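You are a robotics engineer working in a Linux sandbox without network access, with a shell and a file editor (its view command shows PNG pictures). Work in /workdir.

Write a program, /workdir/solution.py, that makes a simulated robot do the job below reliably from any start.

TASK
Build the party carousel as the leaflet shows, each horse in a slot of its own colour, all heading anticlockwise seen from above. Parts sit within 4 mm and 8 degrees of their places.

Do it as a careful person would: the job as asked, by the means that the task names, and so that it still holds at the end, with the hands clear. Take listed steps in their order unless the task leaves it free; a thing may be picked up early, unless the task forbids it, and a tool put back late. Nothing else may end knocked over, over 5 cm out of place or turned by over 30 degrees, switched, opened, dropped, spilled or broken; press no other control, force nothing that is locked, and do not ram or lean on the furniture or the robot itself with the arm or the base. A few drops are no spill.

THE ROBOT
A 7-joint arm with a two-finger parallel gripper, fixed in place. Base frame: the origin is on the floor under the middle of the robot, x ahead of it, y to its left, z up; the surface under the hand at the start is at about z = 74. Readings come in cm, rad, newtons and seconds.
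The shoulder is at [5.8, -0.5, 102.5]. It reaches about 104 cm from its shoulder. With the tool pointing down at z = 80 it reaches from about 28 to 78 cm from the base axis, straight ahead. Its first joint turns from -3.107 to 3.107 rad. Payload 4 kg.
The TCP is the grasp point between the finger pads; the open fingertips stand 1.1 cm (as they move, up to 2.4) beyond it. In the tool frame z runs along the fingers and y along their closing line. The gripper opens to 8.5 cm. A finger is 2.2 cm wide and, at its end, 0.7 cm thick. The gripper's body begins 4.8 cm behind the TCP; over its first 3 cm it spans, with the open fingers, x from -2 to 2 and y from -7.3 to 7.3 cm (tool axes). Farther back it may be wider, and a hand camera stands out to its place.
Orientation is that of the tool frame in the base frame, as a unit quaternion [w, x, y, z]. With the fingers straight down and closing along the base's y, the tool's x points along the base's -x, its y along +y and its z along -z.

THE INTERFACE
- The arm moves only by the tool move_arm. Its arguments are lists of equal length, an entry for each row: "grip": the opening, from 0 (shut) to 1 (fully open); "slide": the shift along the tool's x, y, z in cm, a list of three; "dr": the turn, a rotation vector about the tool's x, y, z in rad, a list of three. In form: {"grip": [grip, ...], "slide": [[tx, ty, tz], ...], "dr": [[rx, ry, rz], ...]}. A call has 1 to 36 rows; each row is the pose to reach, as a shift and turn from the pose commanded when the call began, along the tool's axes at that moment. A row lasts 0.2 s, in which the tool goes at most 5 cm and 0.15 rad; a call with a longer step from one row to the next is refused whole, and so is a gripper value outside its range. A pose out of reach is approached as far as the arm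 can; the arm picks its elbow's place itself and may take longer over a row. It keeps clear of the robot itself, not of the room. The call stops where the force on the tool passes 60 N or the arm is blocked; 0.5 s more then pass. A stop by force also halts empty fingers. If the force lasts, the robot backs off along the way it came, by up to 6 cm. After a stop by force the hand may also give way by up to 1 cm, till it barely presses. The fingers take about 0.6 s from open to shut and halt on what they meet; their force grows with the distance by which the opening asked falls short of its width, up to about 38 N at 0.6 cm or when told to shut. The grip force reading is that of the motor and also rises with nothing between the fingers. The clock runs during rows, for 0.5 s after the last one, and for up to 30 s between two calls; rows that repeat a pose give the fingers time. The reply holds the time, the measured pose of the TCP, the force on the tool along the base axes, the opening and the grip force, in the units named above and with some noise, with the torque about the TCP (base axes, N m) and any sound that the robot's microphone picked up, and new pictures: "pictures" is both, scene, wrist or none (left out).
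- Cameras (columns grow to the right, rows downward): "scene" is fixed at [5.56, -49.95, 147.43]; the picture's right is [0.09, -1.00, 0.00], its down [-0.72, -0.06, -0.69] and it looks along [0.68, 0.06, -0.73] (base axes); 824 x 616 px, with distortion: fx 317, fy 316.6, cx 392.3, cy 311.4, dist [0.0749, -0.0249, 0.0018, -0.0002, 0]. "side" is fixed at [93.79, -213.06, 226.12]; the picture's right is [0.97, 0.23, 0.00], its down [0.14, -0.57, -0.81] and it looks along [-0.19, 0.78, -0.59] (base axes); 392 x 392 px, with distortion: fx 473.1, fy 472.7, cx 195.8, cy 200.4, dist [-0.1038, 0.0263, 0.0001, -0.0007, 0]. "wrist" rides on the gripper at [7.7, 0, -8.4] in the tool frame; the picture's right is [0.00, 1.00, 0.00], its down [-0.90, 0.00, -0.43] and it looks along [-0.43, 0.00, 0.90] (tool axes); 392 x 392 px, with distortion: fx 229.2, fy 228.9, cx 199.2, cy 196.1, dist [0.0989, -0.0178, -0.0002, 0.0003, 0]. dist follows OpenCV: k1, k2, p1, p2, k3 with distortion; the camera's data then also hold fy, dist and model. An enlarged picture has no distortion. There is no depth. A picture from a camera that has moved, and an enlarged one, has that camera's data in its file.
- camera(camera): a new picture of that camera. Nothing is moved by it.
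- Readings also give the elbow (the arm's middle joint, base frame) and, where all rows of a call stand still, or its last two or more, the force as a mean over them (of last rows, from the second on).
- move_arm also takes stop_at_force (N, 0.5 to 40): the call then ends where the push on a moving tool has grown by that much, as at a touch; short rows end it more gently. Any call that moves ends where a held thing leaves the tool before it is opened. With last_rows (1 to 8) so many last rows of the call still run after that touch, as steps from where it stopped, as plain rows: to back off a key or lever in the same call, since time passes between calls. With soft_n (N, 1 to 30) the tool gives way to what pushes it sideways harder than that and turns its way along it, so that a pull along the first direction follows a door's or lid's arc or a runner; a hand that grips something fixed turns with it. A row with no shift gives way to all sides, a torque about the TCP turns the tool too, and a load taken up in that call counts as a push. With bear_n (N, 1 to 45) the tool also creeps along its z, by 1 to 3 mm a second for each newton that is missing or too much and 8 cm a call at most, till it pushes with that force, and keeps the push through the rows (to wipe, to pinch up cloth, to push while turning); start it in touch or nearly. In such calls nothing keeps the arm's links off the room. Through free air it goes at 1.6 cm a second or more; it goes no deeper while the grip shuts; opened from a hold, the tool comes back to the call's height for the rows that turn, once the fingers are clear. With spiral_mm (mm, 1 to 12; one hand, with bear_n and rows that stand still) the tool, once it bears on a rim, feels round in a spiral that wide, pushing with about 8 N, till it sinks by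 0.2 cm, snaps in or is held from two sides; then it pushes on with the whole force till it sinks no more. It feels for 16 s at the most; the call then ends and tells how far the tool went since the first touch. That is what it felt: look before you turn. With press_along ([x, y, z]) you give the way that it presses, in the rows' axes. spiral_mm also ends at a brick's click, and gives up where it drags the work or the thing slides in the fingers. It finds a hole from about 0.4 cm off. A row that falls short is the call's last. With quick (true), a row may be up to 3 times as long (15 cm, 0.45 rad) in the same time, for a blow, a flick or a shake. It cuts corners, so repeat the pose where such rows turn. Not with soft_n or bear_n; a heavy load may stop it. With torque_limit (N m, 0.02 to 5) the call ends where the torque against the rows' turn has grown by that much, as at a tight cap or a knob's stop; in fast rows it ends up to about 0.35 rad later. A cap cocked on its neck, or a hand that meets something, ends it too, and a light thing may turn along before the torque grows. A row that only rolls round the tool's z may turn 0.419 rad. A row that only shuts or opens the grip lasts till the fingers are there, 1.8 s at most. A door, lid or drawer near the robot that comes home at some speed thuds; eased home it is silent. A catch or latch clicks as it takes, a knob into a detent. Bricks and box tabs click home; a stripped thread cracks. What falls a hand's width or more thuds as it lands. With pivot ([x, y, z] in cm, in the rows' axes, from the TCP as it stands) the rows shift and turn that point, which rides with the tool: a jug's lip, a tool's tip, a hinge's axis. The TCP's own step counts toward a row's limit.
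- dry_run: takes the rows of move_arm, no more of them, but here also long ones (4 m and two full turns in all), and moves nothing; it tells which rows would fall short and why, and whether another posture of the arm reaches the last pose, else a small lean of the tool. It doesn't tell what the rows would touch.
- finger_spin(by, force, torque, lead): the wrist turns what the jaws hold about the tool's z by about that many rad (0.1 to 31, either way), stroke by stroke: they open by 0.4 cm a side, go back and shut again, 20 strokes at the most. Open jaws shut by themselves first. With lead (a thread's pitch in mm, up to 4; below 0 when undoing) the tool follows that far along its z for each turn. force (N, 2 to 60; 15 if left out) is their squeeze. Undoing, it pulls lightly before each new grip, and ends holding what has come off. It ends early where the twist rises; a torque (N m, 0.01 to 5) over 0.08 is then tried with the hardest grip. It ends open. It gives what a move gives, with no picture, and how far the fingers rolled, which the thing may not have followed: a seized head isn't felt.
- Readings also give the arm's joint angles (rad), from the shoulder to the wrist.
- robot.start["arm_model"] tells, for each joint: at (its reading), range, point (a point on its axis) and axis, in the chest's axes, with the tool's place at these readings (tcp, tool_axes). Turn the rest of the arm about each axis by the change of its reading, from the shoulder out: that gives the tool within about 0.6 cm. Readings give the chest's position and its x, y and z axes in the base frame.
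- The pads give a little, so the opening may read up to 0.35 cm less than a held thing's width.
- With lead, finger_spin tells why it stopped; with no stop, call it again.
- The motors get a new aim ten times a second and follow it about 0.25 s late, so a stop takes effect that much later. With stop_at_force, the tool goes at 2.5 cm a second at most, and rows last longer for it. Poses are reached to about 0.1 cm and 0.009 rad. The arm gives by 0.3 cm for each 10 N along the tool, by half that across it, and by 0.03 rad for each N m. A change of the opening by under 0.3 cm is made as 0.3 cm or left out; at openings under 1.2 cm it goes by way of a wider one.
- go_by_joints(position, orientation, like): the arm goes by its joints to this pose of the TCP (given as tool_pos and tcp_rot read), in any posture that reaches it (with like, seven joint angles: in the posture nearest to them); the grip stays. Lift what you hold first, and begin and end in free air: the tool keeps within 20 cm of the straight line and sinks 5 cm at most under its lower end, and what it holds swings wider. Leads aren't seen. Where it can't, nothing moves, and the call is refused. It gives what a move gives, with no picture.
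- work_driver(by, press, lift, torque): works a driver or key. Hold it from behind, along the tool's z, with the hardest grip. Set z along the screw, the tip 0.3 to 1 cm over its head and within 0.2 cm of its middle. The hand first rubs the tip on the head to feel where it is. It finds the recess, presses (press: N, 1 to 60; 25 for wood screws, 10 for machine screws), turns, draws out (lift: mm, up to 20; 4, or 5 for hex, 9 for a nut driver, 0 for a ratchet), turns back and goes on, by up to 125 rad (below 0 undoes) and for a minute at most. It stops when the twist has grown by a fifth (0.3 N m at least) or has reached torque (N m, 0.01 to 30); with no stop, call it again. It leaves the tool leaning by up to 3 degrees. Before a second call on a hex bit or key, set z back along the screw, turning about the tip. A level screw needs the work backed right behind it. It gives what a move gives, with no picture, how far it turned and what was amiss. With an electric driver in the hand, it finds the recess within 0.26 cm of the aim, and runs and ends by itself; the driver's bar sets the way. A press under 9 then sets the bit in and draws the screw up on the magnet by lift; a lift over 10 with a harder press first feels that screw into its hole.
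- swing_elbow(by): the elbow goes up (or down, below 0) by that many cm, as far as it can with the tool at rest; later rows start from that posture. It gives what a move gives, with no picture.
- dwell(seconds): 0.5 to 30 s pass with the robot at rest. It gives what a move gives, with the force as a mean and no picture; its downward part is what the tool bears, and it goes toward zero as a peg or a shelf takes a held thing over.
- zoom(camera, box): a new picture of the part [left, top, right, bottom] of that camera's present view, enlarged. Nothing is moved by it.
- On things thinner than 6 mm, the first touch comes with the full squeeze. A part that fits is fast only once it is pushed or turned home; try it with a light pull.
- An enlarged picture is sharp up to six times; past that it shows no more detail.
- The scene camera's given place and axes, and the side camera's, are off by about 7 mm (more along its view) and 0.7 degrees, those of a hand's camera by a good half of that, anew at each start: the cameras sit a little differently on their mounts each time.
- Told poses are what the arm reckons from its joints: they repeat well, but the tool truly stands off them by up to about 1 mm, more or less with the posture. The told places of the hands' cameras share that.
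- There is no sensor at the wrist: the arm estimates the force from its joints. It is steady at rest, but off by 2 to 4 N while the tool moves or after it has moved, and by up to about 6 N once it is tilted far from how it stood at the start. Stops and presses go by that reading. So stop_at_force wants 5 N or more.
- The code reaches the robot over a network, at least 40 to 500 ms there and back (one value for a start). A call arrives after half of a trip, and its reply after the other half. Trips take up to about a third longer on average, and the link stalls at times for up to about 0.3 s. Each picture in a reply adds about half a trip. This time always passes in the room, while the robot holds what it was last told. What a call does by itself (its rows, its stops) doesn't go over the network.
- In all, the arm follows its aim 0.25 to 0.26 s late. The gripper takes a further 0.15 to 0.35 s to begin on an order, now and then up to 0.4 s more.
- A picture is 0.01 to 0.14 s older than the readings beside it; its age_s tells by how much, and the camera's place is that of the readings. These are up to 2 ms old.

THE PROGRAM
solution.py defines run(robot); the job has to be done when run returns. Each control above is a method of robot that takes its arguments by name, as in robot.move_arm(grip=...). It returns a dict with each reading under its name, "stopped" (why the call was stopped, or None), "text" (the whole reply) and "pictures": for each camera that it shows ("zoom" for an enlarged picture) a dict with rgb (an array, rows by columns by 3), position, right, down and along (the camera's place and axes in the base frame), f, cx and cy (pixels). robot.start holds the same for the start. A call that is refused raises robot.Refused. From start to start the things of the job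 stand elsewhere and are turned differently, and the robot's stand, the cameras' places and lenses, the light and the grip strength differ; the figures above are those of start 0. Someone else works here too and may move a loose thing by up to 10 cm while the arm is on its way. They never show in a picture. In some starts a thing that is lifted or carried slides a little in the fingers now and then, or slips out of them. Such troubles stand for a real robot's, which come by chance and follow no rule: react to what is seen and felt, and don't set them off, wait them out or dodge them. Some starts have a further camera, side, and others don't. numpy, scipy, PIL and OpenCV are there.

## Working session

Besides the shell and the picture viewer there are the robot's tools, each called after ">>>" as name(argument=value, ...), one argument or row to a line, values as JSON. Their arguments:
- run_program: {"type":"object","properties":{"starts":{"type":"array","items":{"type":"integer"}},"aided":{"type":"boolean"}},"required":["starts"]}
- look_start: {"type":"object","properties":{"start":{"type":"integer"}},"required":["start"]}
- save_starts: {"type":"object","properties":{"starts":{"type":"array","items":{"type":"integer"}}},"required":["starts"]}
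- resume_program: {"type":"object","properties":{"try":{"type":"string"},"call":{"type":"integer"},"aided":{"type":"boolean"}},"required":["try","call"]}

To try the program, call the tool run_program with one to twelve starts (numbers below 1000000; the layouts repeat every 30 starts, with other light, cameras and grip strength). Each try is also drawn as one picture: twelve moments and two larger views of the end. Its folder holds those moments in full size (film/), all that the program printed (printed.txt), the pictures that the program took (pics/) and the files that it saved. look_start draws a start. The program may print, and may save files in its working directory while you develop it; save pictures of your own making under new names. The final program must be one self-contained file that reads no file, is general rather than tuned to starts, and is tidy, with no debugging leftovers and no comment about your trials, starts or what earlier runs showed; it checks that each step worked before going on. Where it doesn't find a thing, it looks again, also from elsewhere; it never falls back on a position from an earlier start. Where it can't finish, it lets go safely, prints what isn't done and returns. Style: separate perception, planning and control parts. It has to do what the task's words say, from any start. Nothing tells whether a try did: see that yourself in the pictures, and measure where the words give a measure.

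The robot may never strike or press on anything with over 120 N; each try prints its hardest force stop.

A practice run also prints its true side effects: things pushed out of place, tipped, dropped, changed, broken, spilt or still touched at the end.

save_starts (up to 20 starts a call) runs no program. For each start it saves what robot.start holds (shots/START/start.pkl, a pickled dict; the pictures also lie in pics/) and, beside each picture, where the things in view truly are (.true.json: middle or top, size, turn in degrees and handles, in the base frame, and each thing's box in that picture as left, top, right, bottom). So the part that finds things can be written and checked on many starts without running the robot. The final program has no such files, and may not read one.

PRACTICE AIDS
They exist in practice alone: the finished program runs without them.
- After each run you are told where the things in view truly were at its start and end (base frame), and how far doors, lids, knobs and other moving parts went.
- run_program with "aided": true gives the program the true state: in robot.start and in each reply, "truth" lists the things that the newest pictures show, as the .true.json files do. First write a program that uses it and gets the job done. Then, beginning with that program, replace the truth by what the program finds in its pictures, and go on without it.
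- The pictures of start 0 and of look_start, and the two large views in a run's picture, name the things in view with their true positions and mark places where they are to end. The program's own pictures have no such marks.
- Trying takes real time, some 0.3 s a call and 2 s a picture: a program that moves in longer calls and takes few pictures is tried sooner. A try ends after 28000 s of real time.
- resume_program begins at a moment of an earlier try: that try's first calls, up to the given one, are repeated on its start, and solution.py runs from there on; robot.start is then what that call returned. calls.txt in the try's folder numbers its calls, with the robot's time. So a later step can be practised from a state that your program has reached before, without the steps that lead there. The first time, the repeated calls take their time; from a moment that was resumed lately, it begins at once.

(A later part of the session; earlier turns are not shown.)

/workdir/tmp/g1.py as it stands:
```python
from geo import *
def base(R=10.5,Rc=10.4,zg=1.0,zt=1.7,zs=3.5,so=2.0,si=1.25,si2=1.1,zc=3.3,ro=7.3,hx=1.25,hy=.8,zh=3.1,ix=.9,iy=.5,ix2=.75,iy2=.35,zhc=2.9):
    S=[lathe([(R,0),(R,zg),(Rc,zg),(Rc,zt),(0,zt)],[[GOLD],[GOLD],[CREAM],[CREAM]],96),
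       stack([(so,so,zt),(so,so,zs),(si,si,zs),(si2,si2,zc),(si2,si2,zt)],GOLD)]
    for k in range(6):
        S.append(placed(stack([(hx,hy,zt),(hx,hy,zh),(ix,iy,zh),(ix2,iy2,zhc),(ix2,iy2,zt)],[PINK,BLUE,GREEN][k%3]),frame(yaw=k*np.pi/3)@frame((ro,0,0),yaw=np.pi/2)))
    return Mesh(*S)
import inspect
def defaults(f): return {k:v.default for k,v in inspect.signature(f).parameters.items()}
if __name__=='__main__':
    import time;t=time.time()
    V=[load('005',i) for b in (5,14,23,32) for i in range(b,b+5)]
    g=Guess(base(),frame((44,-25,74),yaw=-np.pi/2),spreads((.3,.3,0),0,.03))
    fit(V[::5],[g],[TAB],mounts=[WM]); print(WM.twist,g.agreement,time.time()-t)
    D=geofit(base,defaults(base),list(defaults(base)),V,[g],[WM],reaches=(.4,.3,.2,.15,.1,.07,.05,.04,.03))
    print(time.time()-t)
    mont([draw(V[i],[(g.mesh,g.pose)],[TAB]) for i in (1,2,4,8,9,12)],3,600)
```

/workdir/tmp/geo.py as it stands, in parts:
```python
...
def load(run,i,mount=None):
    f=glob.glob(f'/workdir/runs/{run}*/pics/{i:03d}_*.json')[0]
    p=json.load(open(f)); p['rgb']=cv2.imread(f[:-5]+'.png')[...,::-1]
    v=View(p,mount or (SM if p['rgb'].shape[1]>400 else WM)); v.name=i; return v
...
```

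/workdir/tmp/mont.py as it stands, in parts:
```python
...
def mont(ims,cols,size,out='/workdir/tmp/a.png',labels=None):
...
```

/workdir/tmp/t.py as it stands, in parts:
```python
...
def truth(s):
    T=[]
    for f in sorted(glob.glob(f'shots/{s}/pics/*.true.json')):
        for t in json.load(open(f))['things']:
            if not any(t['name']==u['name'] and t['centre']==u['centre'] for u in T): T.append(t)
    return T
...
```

```bash
cd /workdir; cat dev/p3_camera.py
```

```text
# =============================================================================
# Perception: cameras, colours and the fitting of shapes to pictures
# =============================================================================

WHITE = np.array([1.07, 1.0, 0.89], np.float32)

# For each colour: its hue, the spread of that hue and the range of its saturation.
HUES = {TABLE: (212, 22, 0.20, 0.64), BLUE: (212, 16, 0.62, 1.5), GOLD: (45, 8, 0.33, 1.5),
        WOOD: (29, 7, 0.25, 0.80), RED: (354, 10, 0.58, 1.5), PINK: (332, 12, 0.22, 0.68),
        GREEN: (132, 28, 0.28, 1.5)}


def likeness(rgb):
    """How much each pixel looks like each colour, from 0 to 1, along a new last axis."""
    balanced = (rgb / WHITE).astype(np.float32).reshape(-1, 1, 3)
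    hue, saturation, value = cv2.cvtColor(balanced, cv2.COLOR_RGB2HSV).reshape(-1, 3).T

    def rise(x, at, width):
        return np.clip((x - at) / width + 0.5, 0, 1)

    like = np.zeros((len(hue), ANY + 1), np.float32)
    lit = rise(value, 22, 20)
    for colour, (middle, spread, least, most) in HUES.items():
        like[:, colour] = (np.exp(-0.5 * (wrap(hue - middle, 360) / spread) ** 2) * lit
                           * rise(saturation, least, 0.14) * rise(-saturation, -most, 0.14))
    like[:, CREAM] = rise(-saturation, -0.22, 0.16) * rise(value, 55, 40)
    like[:, DARK] = rise(-value, -60, 40) * rise(-saturation, -0.4, 0.3)
    like[:, MOTLEY] = 1 - like[:, TABLE]
    like[:, ANY] = 1
    return like.reshape(*rgb.shape[:-1], -1)


class Mount:
    """By how much a camera truly sits off its told place, in its own axes."""

    def __init__(self, spread):
        self.twist = np.zeros(6)
        self.spread = np.array(spread, float)


class View:
    """A picture with the camera that took it and the robot's own bodies at that moment."""

    def __init__(self, picture, mount, robot_bodies=()):
        self.rgb = np.asarray(picture["rgb"], np.float32)
        self.size = np.array(self.rgb.shape[1::-1])
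        axes = np.array([picture["right"], picture["down"], picture["along"]], float).T
        self.told = frame(picture["position"], Rotation.from_matrix(axes).as_matrix())
        self.focal = np.array([picture["f"], picture.get("fy", picture["f"])], float)
        self.middle = np.array([picture["cx"], picture["cy"]], float) - 0.5
        self.distortion = np.array(picture.get("dist", np.zeros(5)), float)
        self.mount = mount
        self.robot_bodies = list(robot_bodies)
        self._colours = None

    @property
    def pose(self):
        return self.told @ frame(self.mount.twist[:3], turn(self.mount.twist[3:]))

    @property
    def colours(self):
        if self._colours is None:
            self._colours = likeness(cv2.GaussianBlur(self.rgb, (0, 0), 0.6))
        return self._colours

    def project(self, points):
        """The pixels of points; far outside the picture for those that the lens can't show."""
        local = apply(inverse(self.pose), points)
        flat = local[..., :2] / np.maximum(local[..., 2:], 1e-3)
        x, y = np.moveaxis(np.clip(flat, -3, 3), -1, 0)
        k1, k2, p1, p2, k3 = self.distortion
        r2 = x * x + y * y
        radial = np.where(r2 < 3.2, 1 + r2 * (k1 + r2 * (k2 + r2 * k3)), 9)
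        bent = np.stack([x * radial + 2 * p1 * x * y + p2 * (r2 + 2 * x * x),
                         y * radial + 2 * p2 * x * y + p1 * (r2 + 2 * y * y)], -1)
        return bent * self.focal + self.middle

    def shows(self, pixels, border=2):
        return ((pixels >= border) & (pixels <= self.size - 1 - border)).all(-1)

    def on_level(self, pixels, z):
        """Where the pixels' rays meet the level z."""
        flat = ((np.asarray(pixels, float) - self.middle) / self.focal).reshape(-1, 1, 2)
        flat = cv2.undistortPoints(flat, np.eye(3), self.distortion).reshape(-1, 2)
        pose = self.pose
        rays = np.c_[flat, np.ones(len(flat))] @ pose[:3, :3].T
        return pose[:3, 3] + rays * ((z - pose[2, 3]) / np.minimum(rays[:, 2], -1e-3))[:, None]

    def pixel_size(self, points):
        return np.linalg.norm(points - self.told[:3, 3], axis=-1) / self.focal[0]

    def colour_at(self, pixels, colours):
        column, row = np.moveaxis(np.clip(np.rint(pixels), 0, self.size - 1).astype(int), -1, 0)
        return self.colours[row, column, colours]


def cast(eye, points, bodies):
    """For rays from the eye through the points: the share of the way to the first hit, and its colour."""
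    rays = (points - eye).astype(np.float32)
    directions = unit(rays)
    nearness, colours = np.zeros(len(rays)), np.full(len(rays), ANY)
    for mesh, pose in bodies:
        centre = apply(pose, mesh.centre) - eye
        reach = np.linalg.norm(centre)
        near = np.arange(len(rays))
        if reach > mesh.radius:
            near = near[directions @ centre > np.sqrt(reach ** 2 - mesh.radius ** 2)]
        if not len(near):
            continue
        corners = apply(pose, mesh.triangles) - eye
        duals = np.cross(np.roll(corners, -1, 1), np.roll(corners, -2, 1))
        volume = (duals[:, 0] * corners[:, 0]).sum(1)
        facing = volume < -1e-9
        if not facing.any():
            continue
        duals = (duals[facing] / volume[facing, None, None]).astype(np.float32)
        a, b, c = (rays[near] @ duals[:, k].T for k in range(3))
        hits = np.where(np.minimum(np.minimum(a, b), c) >= -1e-5, a + b + c, 0)
        first = hits.argmax(1)
        hit = hits[np.arange(len(near)), first]
        nearer = hit > nearness[near]
        nearness[near[nearer]] = hit[nearer]
        colours[near[nearer]] = mesh.colours[facing][first[nearer]]
    return 1 / np.maximum(nearness, 1e-9), colours


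Outline = namedtuple("Outline", "points across left right")


def outline(view, mesh, pose, others, count=300, apart=0.0):
    """Points on a body's edges that the view shows, in the body's frame, with the colours on their sides.

    across leads from each point to where its right colour lies, at least `apart` off.
    """
    eye = view.pose[:3, 3]
    local_eye = apply(inverse(pose), eye)
    facing = ((local_eye - mesh.triangles[:, 0]) * mesh.normals).sum(1)[mesh.sides] > 0
    edges = mesh.edges[(mesh.sharp & facing.any(1)) | (facing[:, 0] != facing[:, 1])]
    ends = view.project(apply(pose, edges))
    edges = edges[(ends.max(1) > 0).all(1) & (ends.min(1) < view.size).all(1)]
    lengths = np.linalg.norm(np.diff(unit(edges - local_eye), axis=1)[:, 0], axis=1)
    total = np.cumsum(np.r_[0, lengths])
    count = int(min(count, total[-1] * view.focal[0] / 2))
    at = (np.arange(count) + 0.5) / max(count, 1) * total[-1]
    index = np.searchsorted(total, at) - 1
    start, along = edges[index, 0], edges[index, 1] - edges[index, 0]
    points = start + along * ((at - total[index]) / lengths[index])[:, None]
    world = apply(pose, points)
    across = unit(np.cross(along, points - local_eye)) * np.maximum(1.8 * view.pixel_size(world), apart)[:, None]
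    probes = np.concatenate([world, apply(pose, points - across), apply(pose, points + across)])
    share, colours = cast(eye, probes, [(mesh, pose), *others, *view.robot_bodies])
    share, (_, left, right) = share.reshape(3, -1), colours.reshape(3, -1)
    seen = (((1 - share[0]) * np.linalg.norm(world - eye, axis=1) < 0.05) & view.shows(view.project(world))
            & (left != HIDDEN) & (right != HIDDEN))
    return Outline(points[seen], across[seen], left[seen], right[seen])


def side_likeness(like, own, opposite):
    """How well colours suit a side; where the side's colour is unknown, it has to differ from the opposite one."""
    rows = np.arange(len(own))
    return np.where((own == ANY)[:, None], 1 - like[rows, :, opposite], like[rows, :, own])


Matches = namedtuple("Matches", "points pixels normals weights telling")


def match_edges(view, line, pose, reach):
    """Seeks each outline point's edge in the picture, up to `reach` cm across it."""
    world = apply(pose, line.points)
    pixels = view.project(world)
    ahead = view.project(apply(pose, line.points + line.across)) - pixels
    along = np.cross(line.across @ pose[:3, :3].T, unit(world - view.pose[:3, 3]))
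    normals = unit((view.project(world + along) - pixels) @ [[0, 1], [-1, 0]])
    normals *= np.sign((normals * ahead).sum(1, keepdims=True))
    span = max(reach / np.median(view.pixel_size(world)), 2.5)
    step = max(1.0, span / 14)
    offsets = np.arange(-np.ceil(span / step) - 3, np.ceil(span / step) + 4) * step
    spots = (pixels[:, None] + normals[:, None] * offsets[:, None]).astype(np.float32)
    image = cv2.GaussianBlur(view.rgb, (0, 0), 0.6 * step)
    profile = cv2.remap(image, spots, None, cv2.INTER_LINEAR, borderMode=cv2.BORDER_REPLICATE)
    like = likeness(profile)
    left = side_likeness(like, line.left, line.right)
    right = side_likeness(like, line.right, line.left)
    suits = np.maximum(left[:, :-6], left[:, 1:-5]) * np.maximum(right[:, 5:-1], right[:, 6:])
    slope = np.linalg.norm(profile[:, 2:] - profile[:, :-2], axis=2)[:, 1:-1]
    before, here, after = slope[:, :-2], slope[:, 1:-1], slope[:, 2:]
    peak = (here >= before) & (here > after) & (here > 7)
    score = peak * here / (here + 25) * (0.08 + suits) * np.exp(-0.5 * (offsets[3:-3] / span) ** 2)
    rows, best = np.arange(len(pixels)), score.argmax(1)
    before, here, after = before[rows, best], here[rows, best], after[rows, best]
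    offset = offsets[3:-3][best] + step * 0.5 * (after - before) / np.maximum(2 * here - before - after, 1e-6)
    telling = line.left != line.right
    weights = score[rows, best] * np.where(telling, 1, 0.4)
    return Matches(line.points, pixels + normals * offset[:, None], normals, weights, telling)


def misfit(view, matches, pose):
    return ((view.project(apply(pose, matches.points)) - matches.pixels) * matches.normals).sum(1)


def spreads(shift=(0, 0, 0), tilt=0.0, spin=0.0):
    """Twists, one a row, by which a pose may be off: shifts along x, y, z, tilts and a spin about z."""
    twists = np.diag([*shift, tilt, tilt, spin]).astype(float)
    return twists[twists.any(1)]


class Guess:
    """A body's pose as it is being fitted. It may move along `freedoms`, each row a likely amount."""

    def __init__(self, mesh, pose, freedoms, about=None, carriers=None):
        self.mesh, self.start, self.freedoms = mesh, pose, np.reshape(freedoms, (-1, 6))
        self.about = apply(pose, mesh.centre) if about is None else about
        self.amounts = np.zeros(len(self.freedoms))
        self.carriers = carriers or {}
        self.agreement, self.count = 0.0, 0
        self.covariance = np.eye(len(self.amounts))

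    @property
    def pose(self):
        return nudged(self.start, self.amounts @ self.freedoms, self.about)

    def pose_in(self, view):
        """The pose when the view was taken: a held body has since been carried along."""
        return self.carriers[view] @ self.pose if view in self.carriers else self.pose

    def doubt(self, point):
        """The standard deviations along x, y and z of a point that rides with the body."""
        moves = self.freedoms[:, :3] + np.cross(self.freedoms[:, 3:], point - self.about)
        return np.sqrt(np.diag(moves.T @ self.covariance @ moves))


def fit(views, guesses, others, reaches=(0.5, 0.25, 0.1, 0.04), mounts=(), count=300):
    """Moves the guesses, and the given camera mounts, till their edges lie on those of the pictures."""
    unknowns = [(guess.amounts, np.ones(len(guess.amounts))) for guess in guesses]
    unknowns += [(mount.twist, mount.spread) for mount in mounts]
    bounds = np.cumsum([0] + [len(values) for values, _ in unknowns])
    pairs = []
    for reach in reaches:
        pairs = []
        for view, (k, guess) in itertools.product(views, enumerate(guesses)):
            rest = others + [(other.mesh, other.pose_in(view)) for other in guesses if other is not guess]
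            line = outline(view, guess.mesh, guess.pose_in(view), rest, count)
            if len(line.points) >= 6:
                size = np.median(view.pixel_size(apply(guess.pose_in(view), line.points)))
                moving = [k] + [len(guesses) + m for m, mount in enumerate(mounts) if mount is view.mount]
                pairs.append((view, guess, match_edges(view, line, guess.pose_in(view), reach), size, moving))
        for share in (0.8, 0.4, 0.25):
            normal = np.eye(bounds[-1])
            pull = -np.concatenate([values / scale for values, scale in unknowns])
            for view, guess, matches, size, moving in pairs:
                errors = misfit(view, matches, guess.pose_in(view))
                jacobian = np.zeros((len(errors), bounds[-1]))
                for k in moving:
                    values, scale = unknowns[k]
                    for i in range(len(values)):
                        values[i] += 1e-3 * scale[i]
                        jacobian[:, bounds[k] + i] = (misfit(view, matches, guess.pose_in(view)) - errors) * 1e3
                        values[i] -= 1e-3 * scale[i]
                width = max(share * reach / size, 0.7)
                weights = matches.weights / (1 + (errors / width) ** 2) ** 2 / (1 + (0.03 / size) ** 2)
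                normal += jacobian.T @ (jacobian * weights[:, None])
                pull -= jacobian.T @ (errors * weights)
            covariance = np.linalg.inv(normal)
            for k, (values, scale) in enumerate(unknowns):
                values += (covariance @ pull)[bounds[k]:bounds[k + 1]] * scale
    for k, guess in enumerate(guesses):
        verdicts = [((np.abs(misfit(view, matches, guess.pose_in(view))) < max(1.0, 0.04 / size))
                     & (matches.weights > 0.15))[matches.telling]
                    for view, owner, matches, size, _ in pairs if owner is guess]
        verdicts = np.concatenate(verdicts + [np.zeros(0)])
        guess.count, guess.agreement = len(verdicts), verdicts.sum() / max(len(verdicts), 12)
        guess.covariance = covariance[bounds[k]:bounds[k + 1], bounds[k]:bounds[k + 1]]
    return pairs
```

```bash
cd /workdir; cat tmp/base_lib.py tmp/mont.py tmp/t.py; cat tmp/geo.py; cat tmp/g6.py
```

```text
import numpy as np, pickle, cv2, time, os
from scipy.spatial.transform import Rotation as Rot
def Rq(q): return Rot.from_quat([q[1],q[2],q[3],q[0]]).as_matrix()
def qR(R):
    q=Rot.from_matrix(R).as_quat(); return [q[3],q[0],q[1],q[2]]
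def tool(psi,tilt=0):
    c,s=np.cos(psi),np.sin(psi)
    R=np.array([[-c,-s,0],[-s,c,0],[0,0,-1.]])
    return R@Rot.from_rotvec([0,-tilt,0]).as_matrix()
class A:
    def __init__(s,robot):
        s.r=robot; s.last=robot.start; s.g=1.0; s.log=[]
    def pose(s): return np.array(s.last['tool_pos']),Rq(s.last['tcp_rot'])
    def rows(s,p,R,step=4.,rs=0.13):
        p0,R0=s.pose(); d=R0.T@(np.array(p)-p0); w=Rot.from_matrix(R0.T@R).as_rotvec()
        n=int(max(1,np.ceil(np.linalg.norm(d)/step),np.ceil(np.linalg.norm(w)/rs)))
        return dict(grip=[s.g]*n,slide=[list(d*(i+1)/n) for i in range(n)],dr=[list(w*(i+1)/n) for i in range(n)])
    def go(s,p,R,step=4.,**k):
        s.last=s.r.move_arm(**s.rows(p,R,step),**k)
        p1,R1=s.pose()
        print('go err',np.round(p1-p,2),round(np.linalg.norm(Rot.from_matrix(R1.T@R).as_rotvec()),3),s.last['joint angles'],s.last['stopped'])
        return s.last
    def joints(s,p,R,like=None):
        k={} if like is None else dict(like=like)
        s.last=s.r.go_by_joints(position=list(map(float,p)),orientation=qR(R),**k)
        p1,R1=s.pose()
        print('joints err',np.round(p1-p,2),s.last['joint angles'],s.last['stopped'])
    def pic(s,tag,cam='wrist',box=None):
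        r=s.r.camera(camera=cam) if box is None else s.r.zoom(camera=cam,box=box)
        p=list(r['pictures'].values())[0]
        s.log.append(dict(tag=tag,cam=cam,box=box,pic=p,last={k:v for k,v in s.last.items() if k!='pictures'}))
        return r
    def save(s): pickle.dump(s.log,open('log.pkl','wb'))
CAMP=np.array([7.69,0,-8.48]); CAMA=np.array([-0.428,0,0.904])
def look_pose(pt,psi,dist,tilt=0):
    R=tool(psi,tilt); return np.array(pt)-R@(CAMP+CAMA*dist),R
def proj(p,X):
    d=np.atleast_2d(X)-p['position']; x=d@p['right']/(d@p['along']); y=d@p['down']/(d@p['along'])
    if 'dist' in p:
        k1,k2,p1,p2,k3=p['dist']; r=x*x+y*y; s=1+k1*r+k2*r*r+k3*r**3
        x,y=x*s+2*p1*x*y+p2*(r+2*x*x),y*s+p1*(r+2*y*y)+2*p2*x*y
    return np.c_[p['cx']+p['f']*x,p['cy']+p.get('fy',p['f'])*y]
def zbox(p,pt,rad):
    u=proj(p,pt)[0]; h=p['f']*rad/np.linalg.norm(np.array(pt)-p['position']); H,W=p['rgb'].shape[:2]
    h=min(h,H/2-1); u=np.clip(u,h,[W-h,H-h])
    return [int(u[0]-h),int(u[1]-h),int(u[0]+h),int(u[1]+h)]
import sys,cv2,numpy as np,glob
def mont(ims,cols,size,out='/workdir/tmp/a.png',labels=None):
    L=[]
    for i,im in enumerate(ims):
        s=size/max(im.shape[:2]); im=cv2.resize(im,None,fx=s,fy=s,interpolation=cv2.INTER_AREA if s<1 else cv2.INTER_CUBIC)
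        c=np.zeros((size,size,3),np.uint8); c[:im.shape[0],:im.shape[1]]=im[:size,:size]
        if labels: cv2.putText(c,str(labels[i]),(3,14),0,0.5,(0,255,255),1)
        L.append(c)
    while len(L)%cols: L.append(L[0]*0)
    m=np.vstack([np.hstack(L[i:i+cols]) for i in range(0,len(L),cols)])
    keep=m.any(axis=(1,2)); cv2.imwrite(out,m[keep])
if __name__=='__main__':
    run=glob.glob('/workdir/runs/%s*'%sys.argv[1])[0]; ids=[]
    for a in sys.argv[4:]:
        if '-' in a: x,y=a.split('-'); ids+=range(int(x),int(y)+1)
        else: ids.append(int(a))
    fs=[f for i in ids for f in sorted(glob.glob(run+'/pics/%03d_*.png'%i))]
    mont([cv2.imread(f) for f in fs],int(sys.argv[2]),int(sys.argv[3]),labels=[f.split('/')[-1][:-4] for f in fs])
import json,glob,numpy as np
def truth(s):
    T=[]
    for f in sorted(glob.glob(f'shots/{s}/pics/*.true.json')):
        for t in json.load(open(f))['things']:
            if not any(t['name']==u['name'] and t['centre']==u['centre'] for u in T): T.append(t)
    return T
if __name__=='__main__':
  for s in range(20):
    T=truth(s)
    print(s,len(T))
    for t in T:
        if 'horse' in t['name'] and t is not T[1]: continue
        print('    ',t['name'][-8:],t['centre'],t['yaw'],t['tilt'] or '', 'r=%.0f'%np.hypot(t['centre'][0]-5.8,t['centre'][1]),end=';')
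    print()
  S={}
  for s in range(20):
    for t in truth(s): S.setdefault(t['name'],set()).add((tuple(t['size']),tuple(t['foot_top_z'])))
  print(S)
import sys,json,glob,pickle
sys.path.insert(0,'/workdir/tmp')
exec(open('/workdir/dev/p0_head.py').read()); exec(open('/workdir/dev/p1_geometry.py').read())
TABLE,CREAM,GOLD,WOOD,RED,PINK,GREEN,BLUE,DARK,MOTLEY,HIDDEN,ANY=range(12)
exec(open('/workdir/dev/p3_camera.py').read())
from mont import mont
WM=Mount([.4,.4,.6,.008,.008,.008]); SM=Mount([.7,.7,1.1,.013,.013,.013])
def load(run,i,mount=None):
    f=glob.glob(f'/workdir/runs/{run}*/pics/{i:03d}_*.json')[0]
    p=json.load(open(f)); p['rgb']=cv2.imread(f[:-5]+'.png')[...,::-1]
    v=View(p,mount or (SM if p['rgb'].shape[1]>400 else WM)); v.name=i; return v
TAB=(Mesh(block(150,150,70,74,TABLE)),np.eye(4))
def draw(view,bodies,others=(),k=2):
    im=cv2.resize(view.rgb[...,::-1].clip(0,255).astype(np.uint8),None,fx=k,fy=k,interpolation=cv2.INTER_CUBIC)
    for m,T in bodies:
        L=outline(view,m,T,[b for b in list(bodies)+list(others) if b[1] is not T],900)
        for u in view.project(apply(T,L.points)): cv2.circle(im,tuple(np.rint(((u+.5)*k-.5)*16).astype(int)),14,(0,255,0),-1,cv2.LINE_AA,4)
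    return im
def rectify(view,T,xr,yr,res=100,plane='xz',off=0):
    a,b=np.meshgrid(np.arange(xr[0],xr[1],1/res),np.arange(yr[1],yr[0],-1/res))
    P=np.stack([a,0*a+off,b] if plane=='xz' else [a,b,0*a+off],-1)
    im=cv2.remap(view.rgb,view.project(apply(T,P)).astype(np.float32),None,cv2.INTER_CUBIC)[...,::-1].clip(0,255).astype(np.uint8).copy()
    for x in np.arange(np.ceil(xr[0]),xr[1]): cv2.line(im,(int((x-xr[0])*res),0),(int((x-xr[0])*res),9999),(255,255,255),1); cv2.putText(im,'%g'%x,(int((x-xr[0])*res)+2,30),0,.5,(0,255,255))
    for y in np.arange(np.ceil(yr[0]),yr[1]): cv2.line(im,(0,int((yr[1]-y)*res)),(9999,int((yr[1]-y)*res)),(255,255,255),1); cv2.putText(im,'%g'%y,(2,int((yr[1]-y)*res)-2),0,.5,(0,255,255))
    return im
def geofit(build,D,free,views,guesses,mounts=(),reaches=(.5,.3,.2,.1,.05,.04,.03),others=(TAB,),count=900):
    """joint fit of dims and poses; guesses share the mesh"""
    D=dict(D)
    for reach in reaches:
        mesh=build(**D)
        for g in guesses: g.mesh=mesh
        pairs=fit(views,guesses,list(others),reaches=(reach,),mounts=mounts,count=count)
        E=mesh.edges; d=E[:,1]-E[:,0]
        dE={k:(build(**{**D,k:D[k]+1e-3}).edges-E)/1e-3 for k in free}
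        unk=[(g.amounts,np.ones(len(g.amounts))) for g in guesses]+[(m.twist,m.spread) for m in mounts]
        rows=[]
        for v,g,M,size,mv in pairs:
            t=np.clip(((M.points[:,None]-E[None,:,0])*d).sum(2)/(d*d).sum(1),0,1)
            dist=np.linalg.norm(E[None,:,0]+t[...,None]*d-M.points[:,None],axis=2); i=dist.argmin(1); t=t[np.arange(len(i)),i][:,None]
            e=misfit(v,M,g.pose); J=[]
            for k in free:
                dp=dE[k][i,0]*(1-t)+dE[k][i,1]*t
                J.append((misfit(v,M._replace(points=M.points+dp*1e-3),g.pose)-e)*1e3*0.3)
            for vals,sc in unk:
                for j in range(len(vals)):
                    vals[j]+=1e-3*sc[j]; J.append((misfit(v,M,g.pose)-e)*1e3); vals[j]-=1e-3*sc[j]
            rows.append((e,np.array(J).T,M.weights/(1+(0.02/size)**2),size))
        x=np.zeros(rows[0][1].shape[1]); x0=np.concatenate([np.zeros(len(free))]+[v/s for v,s in unk])
        for share in (.8,.6,.4,.3,.25):
            N=np.eye(len(x)); b=-x0.copy()
            for e,J,w,size in rows:
                w=w/(1+((e+J@x)/max(.7,share*reach/size))**2)**2; N+=J.T@(J*w[:,None]); b-=J.T@(e*w)
            x=np.linalg.solve(N,b)
        for j,k in enumerate(free): D[k]+=x[j]*0.3
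        j=len(free)
        for vals,sc in unk: vals+=x[j:j+len(vals)]*sc; j+=len(vals)
    sd=np.sqrt(np.diag(np.linalg.inv(N)))*0.3
    print(', '.join(f'{k}={D[k]:.3f}({sd[j]*1000:.0f})' for j,k in enumerate(free)))
    for g in guesses: g.mesh=build(**D); print(' pose',g.pose[:3,3].round(3),round(np.degrees(yaw_of(g.pose)),2),'lean',round(np.degrees(lean_of(g.pose)),2),'agree',round(g.agreement,2))
    for m in mounts: print(' mount',m.twist.round(4))
    print(' med px',[round(float(np.median(np.abs(e[w>0.05]))),2) for e,J,w,s in rows if (w>0.05).any()])
    return D
from g1 import *
def base(R=10.55,Rc=10.5,z0=.95,zg=1.3,zb=1.6,Rt=10.3,zt=1.8,zs=3.5,so=1.85,si=1.15,si2=1.04,zc=3.3,ro=7.42,hx=1.24,hy=.83,zh=3.0,ix=.84,iy=.44,ix2=.74,iy2=.34,zhc=2.8):
    S=[lathe([(0,z0),(R,z0),(R,zg),(Rc,zg),(Rc,zb),(Rt,zt),(0,zt)],[[GOLD],[GOLD],[GOLD],[CREAM],[CREAM],[CREAM]],96),
       stack([(so,so,zt),(so,so,zs),(si,si,zs),(si2,si2,zc),(si2,si2,zt)],GOLD)]
    for k in range(6):
        S.append(placed(stack([(hx,hy,zt),(hx,hy,zh),(ix,iy,zh),(ix2,iy2,zhc),(ix2,iy2,zt)],[PINK,BLUE,GREEN][k%3]),frame(yaw=k*np.pi/3)@frame((ro,0,0),yaw=np.pi/2)))
    return Mesh(*S)
def loose(V):
    Ms={}
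    for v in V:
        v.told=v.pose; v.mount=Ms.setdefault(tuple(v.told[:3,3].round(0)),Mount([.04,.04,.04,.001,.001,.001]))
    return list(Ms.values())
WM.twist[:]=np.load('wm.npy')
import io,contextlib
def quiet(*a,**k):
    b=io.StringIO()
    with contextlib.redirect_stdout(b): D=geofit(*a,**k)
    print('\n'.join(l for l in b.getvalue().splitlines() if 'mount' not in l)); return D
ims=[]
def run(build,V,T,show=(),spin=.05,skip=(),r=(.15,.1,.07,.05,.04,.03),dz=0,**kw):
    D=defaults(build); g=Guess(build(),T,spreads((.3,.3,dz),kw.get('tilt',0),spin)); print(build.__name__); Ms=loose(V)
    fit(V,[g],kw.get('others',[TAB]),reaches=(.4,.2))
    D=quiet(build,D,[k for k in D if k not in skip],V,[g],Ms,reaches=r,others=kw.get('others',[TAB]))
    for i in show: ims.append(draw(V[i],[(g.mesh,g.pose)],kw.get('others',[TAB])))
    return g
if __name__=='__main__':
  ids=[int(f.split('/')[-1][:3]) for f in sorted(glob.glob('/workdir/runs/007*/pics/*.json'))][3:-1]
  V=[load('007',i) for i in ids[1::2]]+[load('005',i) for b in (5,14,23,32) for i in range(b+1,b+5)]
  0 and run(base,V,frame((43.96,-24.95,74),yaw=-np.pi/2),skip=('zs','zc','zhc'),r=(.06,.05,.04,.03),show=(4,))
  def deck(R=9.87,z0=0.1,Rc=9.72,zt=.5,rh=2.0,zh=1.9,s=1.04,ro=6.4,r1=2.1,r2=1.88,r3=1.78,zr=1.2,zc=1.0):
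    S=[loft([circle(R,z0,96),circle(R,zt,96),circle(Rc,zt,96),circle(rh,zt,96),circle(rh,zh,96),oblong(s,s,zh,96),oblong(s,s,zt,96),oblong(s,s,0,96)],[[GOLD],[GOLD],[CREAM],[GOLD],[GOLD],[GOLD],[CREAM]])]
    for k in range(4): S.append(placed(lathe([(r1,zt),(r1,zr),(r2,zr),(r3,zc),(r3,zt)],GOLD),frame(yaw=np.pi/4+k*np.pi/2)@frame((ro,0,0))))
    return Mesh(*S)
  run(deck,[load('005',i) for b in (42,51,60) for i in range(b+1,b+4)],frame((41.45,-51.65,74),yaw=np.radians(-11.7)),r=(.04,.03,.03),show=(1,))
  def canopy(R=6.9,zr=.6,rh=1.6,zc=2.9,zt=4.4,r1=.75,r2=.63,z2=4.2):
    st=np.where(np.arange(64)//4%2,CREAM,RED); go=np.full(64,GOLD)
    return Mesh(lathe([(R,0),(R,zr),(rh,zc),(rh,zt),(r1,zt),(r2,z2),(r2,3.0),(0,3.0)],[st,st,go,go,go,go,go],64))
  0 and run(canopy,[load('005',i) for b in (69,76,83) for i in range(b+1,b+3)],frame((56.7,-4.8,74),yaw=np.radians(92)),show=(4,),r=(.1,.06,.04,.03,.03))
  def flag(rp=.58,zp=1.25,rb=.9,zb=2.7,rs=.25,zt=6.0,xt=2.7,zm=5.15,z1=4.3,z2=5.9,h=.1):
    return Mesh(lathe([(0,0),(rp-.1,0),(rp,.2),(rp,zp),(rb,zp),(rb,zb),(rs,zb),(rs,zt),(0,zt)],GOLD),plate([(.2,z1),(xt,zm),(.2,z2)],h,GOLD))
  0 and run(flag,[load('005',i) for i in (91,97,105)],frame((62.3,-27.38,74),yaw=np.radians(105)),show=(1,))
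  def jar(r=1.69,z1=3.4,rl=1.7,zt=4.2,z0=.15,rt=1.6,z2=4.1):
    return Mesh(lathe([(0,0),(r-.15,0),(r,z0),(r,z1),(rl,z1),(rl,z2),(rt,zt),(0,zt)],[[MOTLEY]]*3+[[GOLD]]*4))
  run(jar,[load('005',i) for i in (92,98,106)],frame((64.6,-18.3,74)),show=(0,),spin=0)
  def column(s=1.0,z1=1.8,r=1.8,z2=10.0,z3=13.6,s2=.8,zt=14.,s0=1.0):
    st=np.where(np.arange(32)//4%2,CREAM,RED)
    return Mesh(lathe([(0,z1),(r,z1),(r,z2),(0,z2)],st),block(s0,s0,0,z1,WOOD),stack([(s,s,z2),(s,s,z3),(s2,s2,zt),(0,0,zt)],WOOD))
  run(column,[load('005',i) for i in (112,113,114,120,121,122)],frame((66.8,-40.6,74),yaw=np.radians(-111)),show=(2,))
  H=[(-2.9,4.2),(-2.42,3.95),(-2.3,4.9),(-2.1,4.95),(-2.1,4.4),(-1.75,3.9),(-1.72,2.88),(-1.25,2.88),(-1.12,3.7),(-.8,4.02),(.82,4.02),(.83,2.96),(1.3,2.96),(1.5,4.0),(2.2,4.0),(2.4,3.36),(2.8,3.46),(2.72,4.38),(1.93,4.7),(2.1,5.95),(2.68,5.72),(2.9,6.08),(2.2,6.95),(1.85,7.15),(1.65,7.55),(1.3,6.8),(.55,5.62),(-.85,5.62),(-2.3,5.7),(-2.8,5.25)]
  names=[a+str(i) for i in range(len(H)) for a in 'xz']
  src='def horse(px=.4,h=.3,zt=9.2,tx=.7,tz=1.8,s0=-.85,s1=.55,sz=4.8,'+','.join(f'{n}={v}' for n,v in zip(names,np.ravel(H)))+'):\n return Mesh(plate(np.reshape(['+','.join(names)+'],(-1,2)),h,PINK),block(tx,.3,0,tz,GOLD),block(px,.3,tz,4.03,GOLD),block(px,.3,5.66,zt,GOLD),placed(block((s1-s0)/2,.32,sz,5.67,CREAM),frame(((s0+s1)/2,0,0))))'
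  exec(src)
  sock=(Mesh(stack([(1.2,.8,0),(1.2,.8,1.4),(.8,.4,1.4),(.8,.4,0)],WOOD),block(20,20,-1,0,WOOD)),frame((39.5,3.4,75),yaw=np.radians(-96)))
  run(horse,[load('006',i) for i in (20,28,36)],frame((39.5,3.4,75),yaw=np.radians(-96)),show=(0,1,2),others=[sock],tilt=.01,r=(.1,.07,.05,.04,.03))
  mont(ims,5,392)
```

View /workdir/start0/pics/000_scene.png

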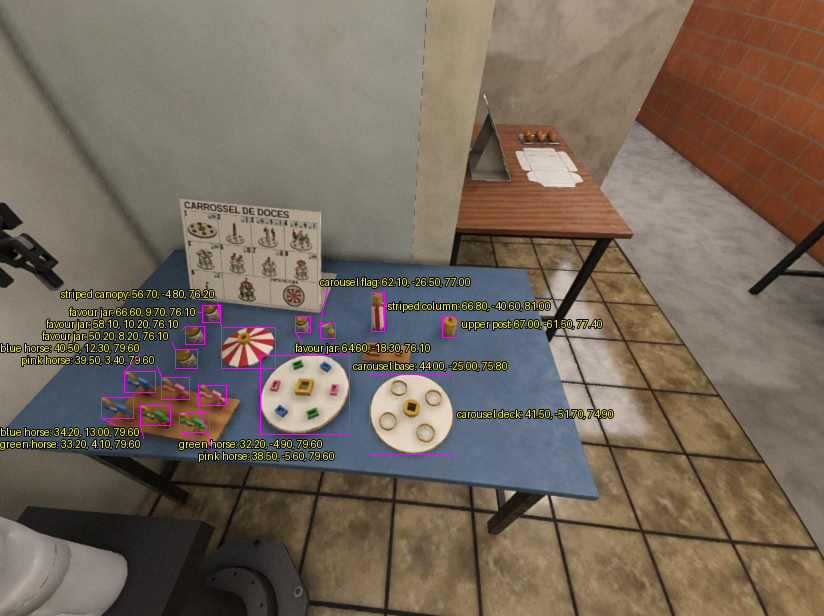

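```bash
cd /workdir; cat solution.py; python3 -c "
import pickle,json
s=pickle.load(open('shots/0/start.pkl','rb'))
for k,v in s.items():
    if k=='pictures': print({c:[x for x in p] for c,p in v.items()})
    else: print(k,':',str(v)[:1800])
import sys; sys.path.insert(0,'tmp')
from t import truth
for t in truth(0): print(t)
"; ls runs/007_start0 runs/007_start0/pics | head -80
```

```text
import sys; sys.path.insert(0,'/workdir/tmp')
from base_lib import *
def run(robot):
    a=A(robot); f=lambda x:np.array2string(np.asarray(x),precision=1,suppress_small=True,floatmode='fixed')
    def bearing(p): return np.arctan2(p[1]+.5,p[0]-5.8)
    aim=[None,None]
    def rel(p,R,n,hold=0,**k):
        p0,R0=aim; d=R0.T@(np.array(p)-p0); w=Rot.from_matrix(R0.T@R).as_rotvec()
        fr=[(i+1)/n for i in range(n)]+[1]*hold
        a.last=robot.move_arm(grip=[1]*len(fr),slide=[list(d*x) for x in fr],dr=[list(w*x) for x in fr],**k); aim[:]=np.array(p,float),R
    def err(tag):
        p,R=a.pose(); print(tag,'t',a.last['t'],'mm',f(10*(p-aim[0])),'mrad',f(1000*Rot.from_matrix(R@aim[1].T).as_rotvec()),a.last['force'])
    def joints(p,R,phi):
        a.joints(p,R,like=[bearing(p),.4,0,1.5,0,1.2,phi-np.pi]); aim[:]=np.array(p,float),R
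    R=tool(1.5); p=np.array([46,-20,100.]); joints(p,R,2.)
    for i in range(4): a.last=robot.dwell(seconds=.5); err('dwell')
    for d in ([0,0,-8],[3,3,0],[0,0,5]):
        rel(aim[0]+d,R,3); err(str(d))
        for i in range(3): a.last=robot.dwell(seconds=1); err(' dwell')
    for i in range(6): rel(aim[0]+[0,0,-.5],R,2); err('down')
    for i in range(6): rel(aim[0]+[0,0.03,0],R,1); err('y')
    for i in range(6): rel(aim[0]+[0.03,0,0],R,1); err('x')
    for i in range(5): rel(aim[0],Rot.from_rotvec([0.003,0,0]).as_matrix()@aim[1],1); err('rx')
    rel(aim[0]+[0,0,-3],aim[1],12); err('slow')
    rel(aim[0]+[0,0,-1],aim[1],4,stop_at_force=8); err('stopf')
    rel(aim[0]+[0,0,8],aim[1],4)
    b=np.array([44,-25,76.])
    for k,(phi,dist,tilt) in enumerate([(.5,19,0),(.5,34,0),(2.1,19,0),(2.1,34,0),(2.1,26,.45),(3.2,26,.5),(3.2,26,-.45),(3.7,19,0),(3.7,34,0),(5.3,19,0),(5.3,34,0),(5.3,26,-.4)]):
        p,R=look_pose(b,bearing(b)+phi,dist,tilt)
        try:
            rel(aim[0]*[1,1,0]+[0,0,100],aim[1],6); joints(p*[1,1,0]+[0,0,100],R,phi); rel(p,R,6,hold=3)
        except robot.Refused: print('refused',k); continue
        w=a.pic('w')['pictures']['wrist']; a.pic('z',box=zbox(w,b,9.5))
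    sc=robot.start['pictures']['scene']; a.pic('s','scene',zbox(sc,b,14))
    a.save()
stopped : None
text : t: 0.0
tool_pos: [42.98, 16.21, 108.91]
tcp_rot: [-0.001, 0.0, 1.0, 0.0]
force: [0.0, 0.0, 0.0]
ft_torque: [0.0, 0.0, 0.0]
opening: 8.51
finger_force: 0.1
joint angles: [-0.325, 0.398, -1.096, 1.443, 0.353, 1.513, 2.382]
elbow: [20.69, -5.9, 141.5]
chest position: [0.0, 0.01, 102.48]
chest axes: [[1.0, 0.0004, 0.0], [-0.0004, 1.0, 0.0], [0.0, 0.0, 1.0]]
t : 0.0
tool_pos : [42.98, 16.21, 108.91]
tcp_rot : [-0.001, 0.0, 1.0, 0.0]
force : [0.0, 0.0, 0.0]
ft_torque : [0.0, 0.0, 0.0]
opening : 8.51
finger_force : 0.1
joint angles : [-0.325, 0.398, -1.096, 1.443, 0.353, 1.513, 2.382]
elbow : [20.69, -5.9, 141.5]
chest position : [0.0, 0.01, 102.48]
chest axes : [[1.0, 0.0004, 0.0], [-0.0004, 1.0, 0.0], [0.0, 0.0, 1.0]]
{'scene': ['position', 'right', 'down', 'along', 'f', 'cx', 'cy', 'fy', 'dist', 'model', 'age_s', 'rgb'], 'wrist': ['position', 'right', 'down', 'along', 'f', 'cx', 'cy', 'fy', 'dist', 'model', 'age_s', 'rgb'], 'side': ['position', 'right', 'down', 'along', 'f', 'cx', 'cy', 'fy', 'dist', 'model', 'age_s', 'rgb']}
arm_model : {'at': [-0.32481, 0.39846, -1.09694, 1.44356, 0.35273, 1.5132, 2.3822], 'range': [[-3.05433, 3.05433], [-2.19911, 2.19911], [-3.05433, 3.05433], [0.03491, 2.53073], [-3.05433, 3.05433], [-2.04204, 2.04204], [-3.05433, 3.05433]], 'point': [[6.0, 0.0, -12.84], [5.83, -0.51, 0.0], [13.36, -3.72, 19.39], [20.69, -5.88, 39.0], [35.38, 8.89, 38.0], [43.03, 16.19, 37.38], [43.0, 16.19, 20.63]], 'axis': [[0.0, 0.0, 1.0], [0.3192, 0.9477, 0.0], [-0.3677, 0.1238, -0.9217], [-0.6315, 0.6943, 0.3452], [-0.7238, -0.6875, 0.0586], [-0.6887, 0.725, 0.0003], [0.001, 0.0005, 1.0]], 'slides': [False, False, False, False, False, False, False], 'tcp': [42.99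, 16.19, 6.43], 'tool_axes': [[-1.0, -0.0004, 0.001], [-0.0004, 1.0, -0.0005], [-0.001, -0.0005, -1.0]]}
{'name': 'carousel base', 'centre': [44.0, -25.0, 75.8], 'size': [21.0, 21.0, 3.5], 'yaw': -90.0, 'tilt': 0, 'foot_top_z': [74.0, 77.5], 'box': [260, 355, 349, 434]}
{'name': 'pink horse', 'centre': [39.5, 3.4, 79.6], 'size': [5.9, 0.6, 9.2], 'yaw': -96.0, 'tilt': 0, 'foot_top_z': [75.0, 84.2], 'box': [161, 377, 189, 399]}
{'name': 'blue horse', 'centre': [34.2, 13.0, 79.6], 'size': [5.9, 0.6, 9.2], 'yaw': -96.0, 'tilt': 0, 'foot_top_z': [75.0, 84.2], 'box': [101, 397, 133, 418]}
{'name': 'green horse', 'centre': [32.2, -4.9, 79.6], 'size': [5.9, 0.6, 9.2], 'yaw': -96.0, 'tilt': 0, 'foot_top_z': [75.0, 84.2], 'box': [179, 412, 209, 432]}
{'name': 'pink horse', 'centre': [38.5, -5.6, 79.6], 'size': [5.9, 0.6, 9.2], 'yaw': -96.0, 'tilt': 0, 'foot_top_z': [75.0, 84.2], 'box': [198, 385, 226, 405]}
{'name': 'blue horse', 'centre': [40.5, 12.3, 79.6], 'size': [5.9, 0.6, 9.2], 'yaw': -96.0, 'tilt': 0, 'foot_top_z': [75.0, 84.2], 'box': [124, 371, 155, 392]}
{'name': 'green horse', 'centre': [33.2, 4.1, 79.6], 'size': [5.9, 0.6, 9.2], 'yaw': -96.0, 'tilt': 0, 'foot_top_z': [75.0, 84.2], 'box': [140, 405, 170, 425]}
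{'name': 'striped column', 'centre': [66.8, -40.6, 81.0], 'size': [3.6, 3.6, 14.0], 'yaw': -111.0, 'tilt': 0, 'foot_top_z': [74.0, 88.0], 'box': [371, 292, 384, 331]}
{'name': 'carousel deck', 'centre': [41.5, -51.7, 74.9], 'size': [19.5, 19.5, 1.9], 'yaw': -12.0, 'tilt': 0, 'foot_top_z': [74.0, 75.9], 'box': [369, 374, 453, 454]}
{'name': 'favour jar', 'centre': [66.6, 9.7, 76.1], 'size': [3.4, 3.4, 4.2], 'yaw': -79.0, 'tilt': 0, 'foot_top_z': [74.0, 78.2], 'box': [202, 305, 220, 322]}
{'name': 'favour jar', 'centre': [50.2, 8.2, 76.1], 'size': [3.4, 3.4, 4.2], 'yaw': -167.0, 'tilt': 0, 'foot_top_z': [74.0, 78.2], 'box': [175, 349, 197, 368]}
{'name': 'favour jar', 'centre': [64.6, -18.3, 76.1], 'size': [3.4, 3.4, 4.2], 'yaw': -119.0, 'tilt': 0, 'foot_top_z': [74.0, 78.2], 'box': [295, 316, 310, 332]}
{'name': 'favour jar', 'centre': [58.1, 10.2, 76.1], 'size': [3.4, 3.4, 4.2], 'yaw': 172.0, 'tilt': 0, 'foot_top_z': [74.0, 78.2], 'box': [185, 326, 204, 344]}
{'name': 'upper post', 'centre': [67.0, -61.5, 77.4], 'size': [3.6, 3.6, 6.9], 'yaw': -114.0, 'tilt': 0, 'foot_top_z': [74.0, 80.9], 'box': [442, 316, 457, 337]}
{'name': 'striped canopy', 'centre': [56.7, -4.8, 76.2], 'size': [13.8, 13.8, 4.4], 'yaw': 92.0, 'tilt': 0, 'foot_top_z': [74.0, 78.4], 'box': [221, 327, 275, 368]}
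{'name': 'carousel flag', 'centre': [62.1, -26.5, 77.0], 'size': [3.6, 1.8, 6.0], 'yaw': 104.0, 'tilt': 0, 'foot_top_z': [74.0, 80.0], 'box': [320, 323, 335, 338]}
runs/007_start0:
calls.txt
film
film.png
log.pkl
pics
printed.txt
solution.py

runs/007_start0/pics:
000_scene.json
000_scene.png
000_side.json
000_side.png
000_wrist.json
000_wrist.png
057_wrist.json
057_wrist.png
058_zoom.json
058_zoom.png
063_wrist.json
063_wrist.png
064_zoom.json
064_zoom.png
069_wrist.json
069_wrist.png
070_zoom.json
070_zoom.png
075_wrist.json
075_wrist.png
076_zoom.json
076_zoom.png
081_wrist.json
081_wrist.png
082_zoom.json
082_zoom.png
090_wrist.json
090_wrist.png
091_zoom.json
091_zoom.png
096_wrist.json
096_wrist.png
097_zoom.json
097_zoom.png
101_wrist.json
101_wrist.png
102_zoom.json
102_zoom.png
108_wrist.json
108_wrist.png
109_zoom.json
109_zoom.png
114_wrist.json
114_wrist.png
115_zoom.json
115_zoom.png
119_wrist.json
119_wrist.png
120_zoom.json
120_zoom.png
121_zoom.json
121_zoom.png
```

```bash
cd /workdir; cat > tmp/lay.py <<'E'
import sys,pickle,cv2,numpy as np
sys.path.insert(0,'tmp')
from mont import mont
ims=[];S=list(map(int,sys.argv[1:]))
for s in S:
    d=pickle.load(open(f'shots/{s}/start.pkl','rb'))
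    ims.append(d['pictures']['scene']['rgb'][...,::-1][130:590,20:700].copy())
mont(ims,3,660,labels=S)
E
python3 tmp/lay.py 1 2 3 8 14 16 17 18 27
```

```text
(no output)
```

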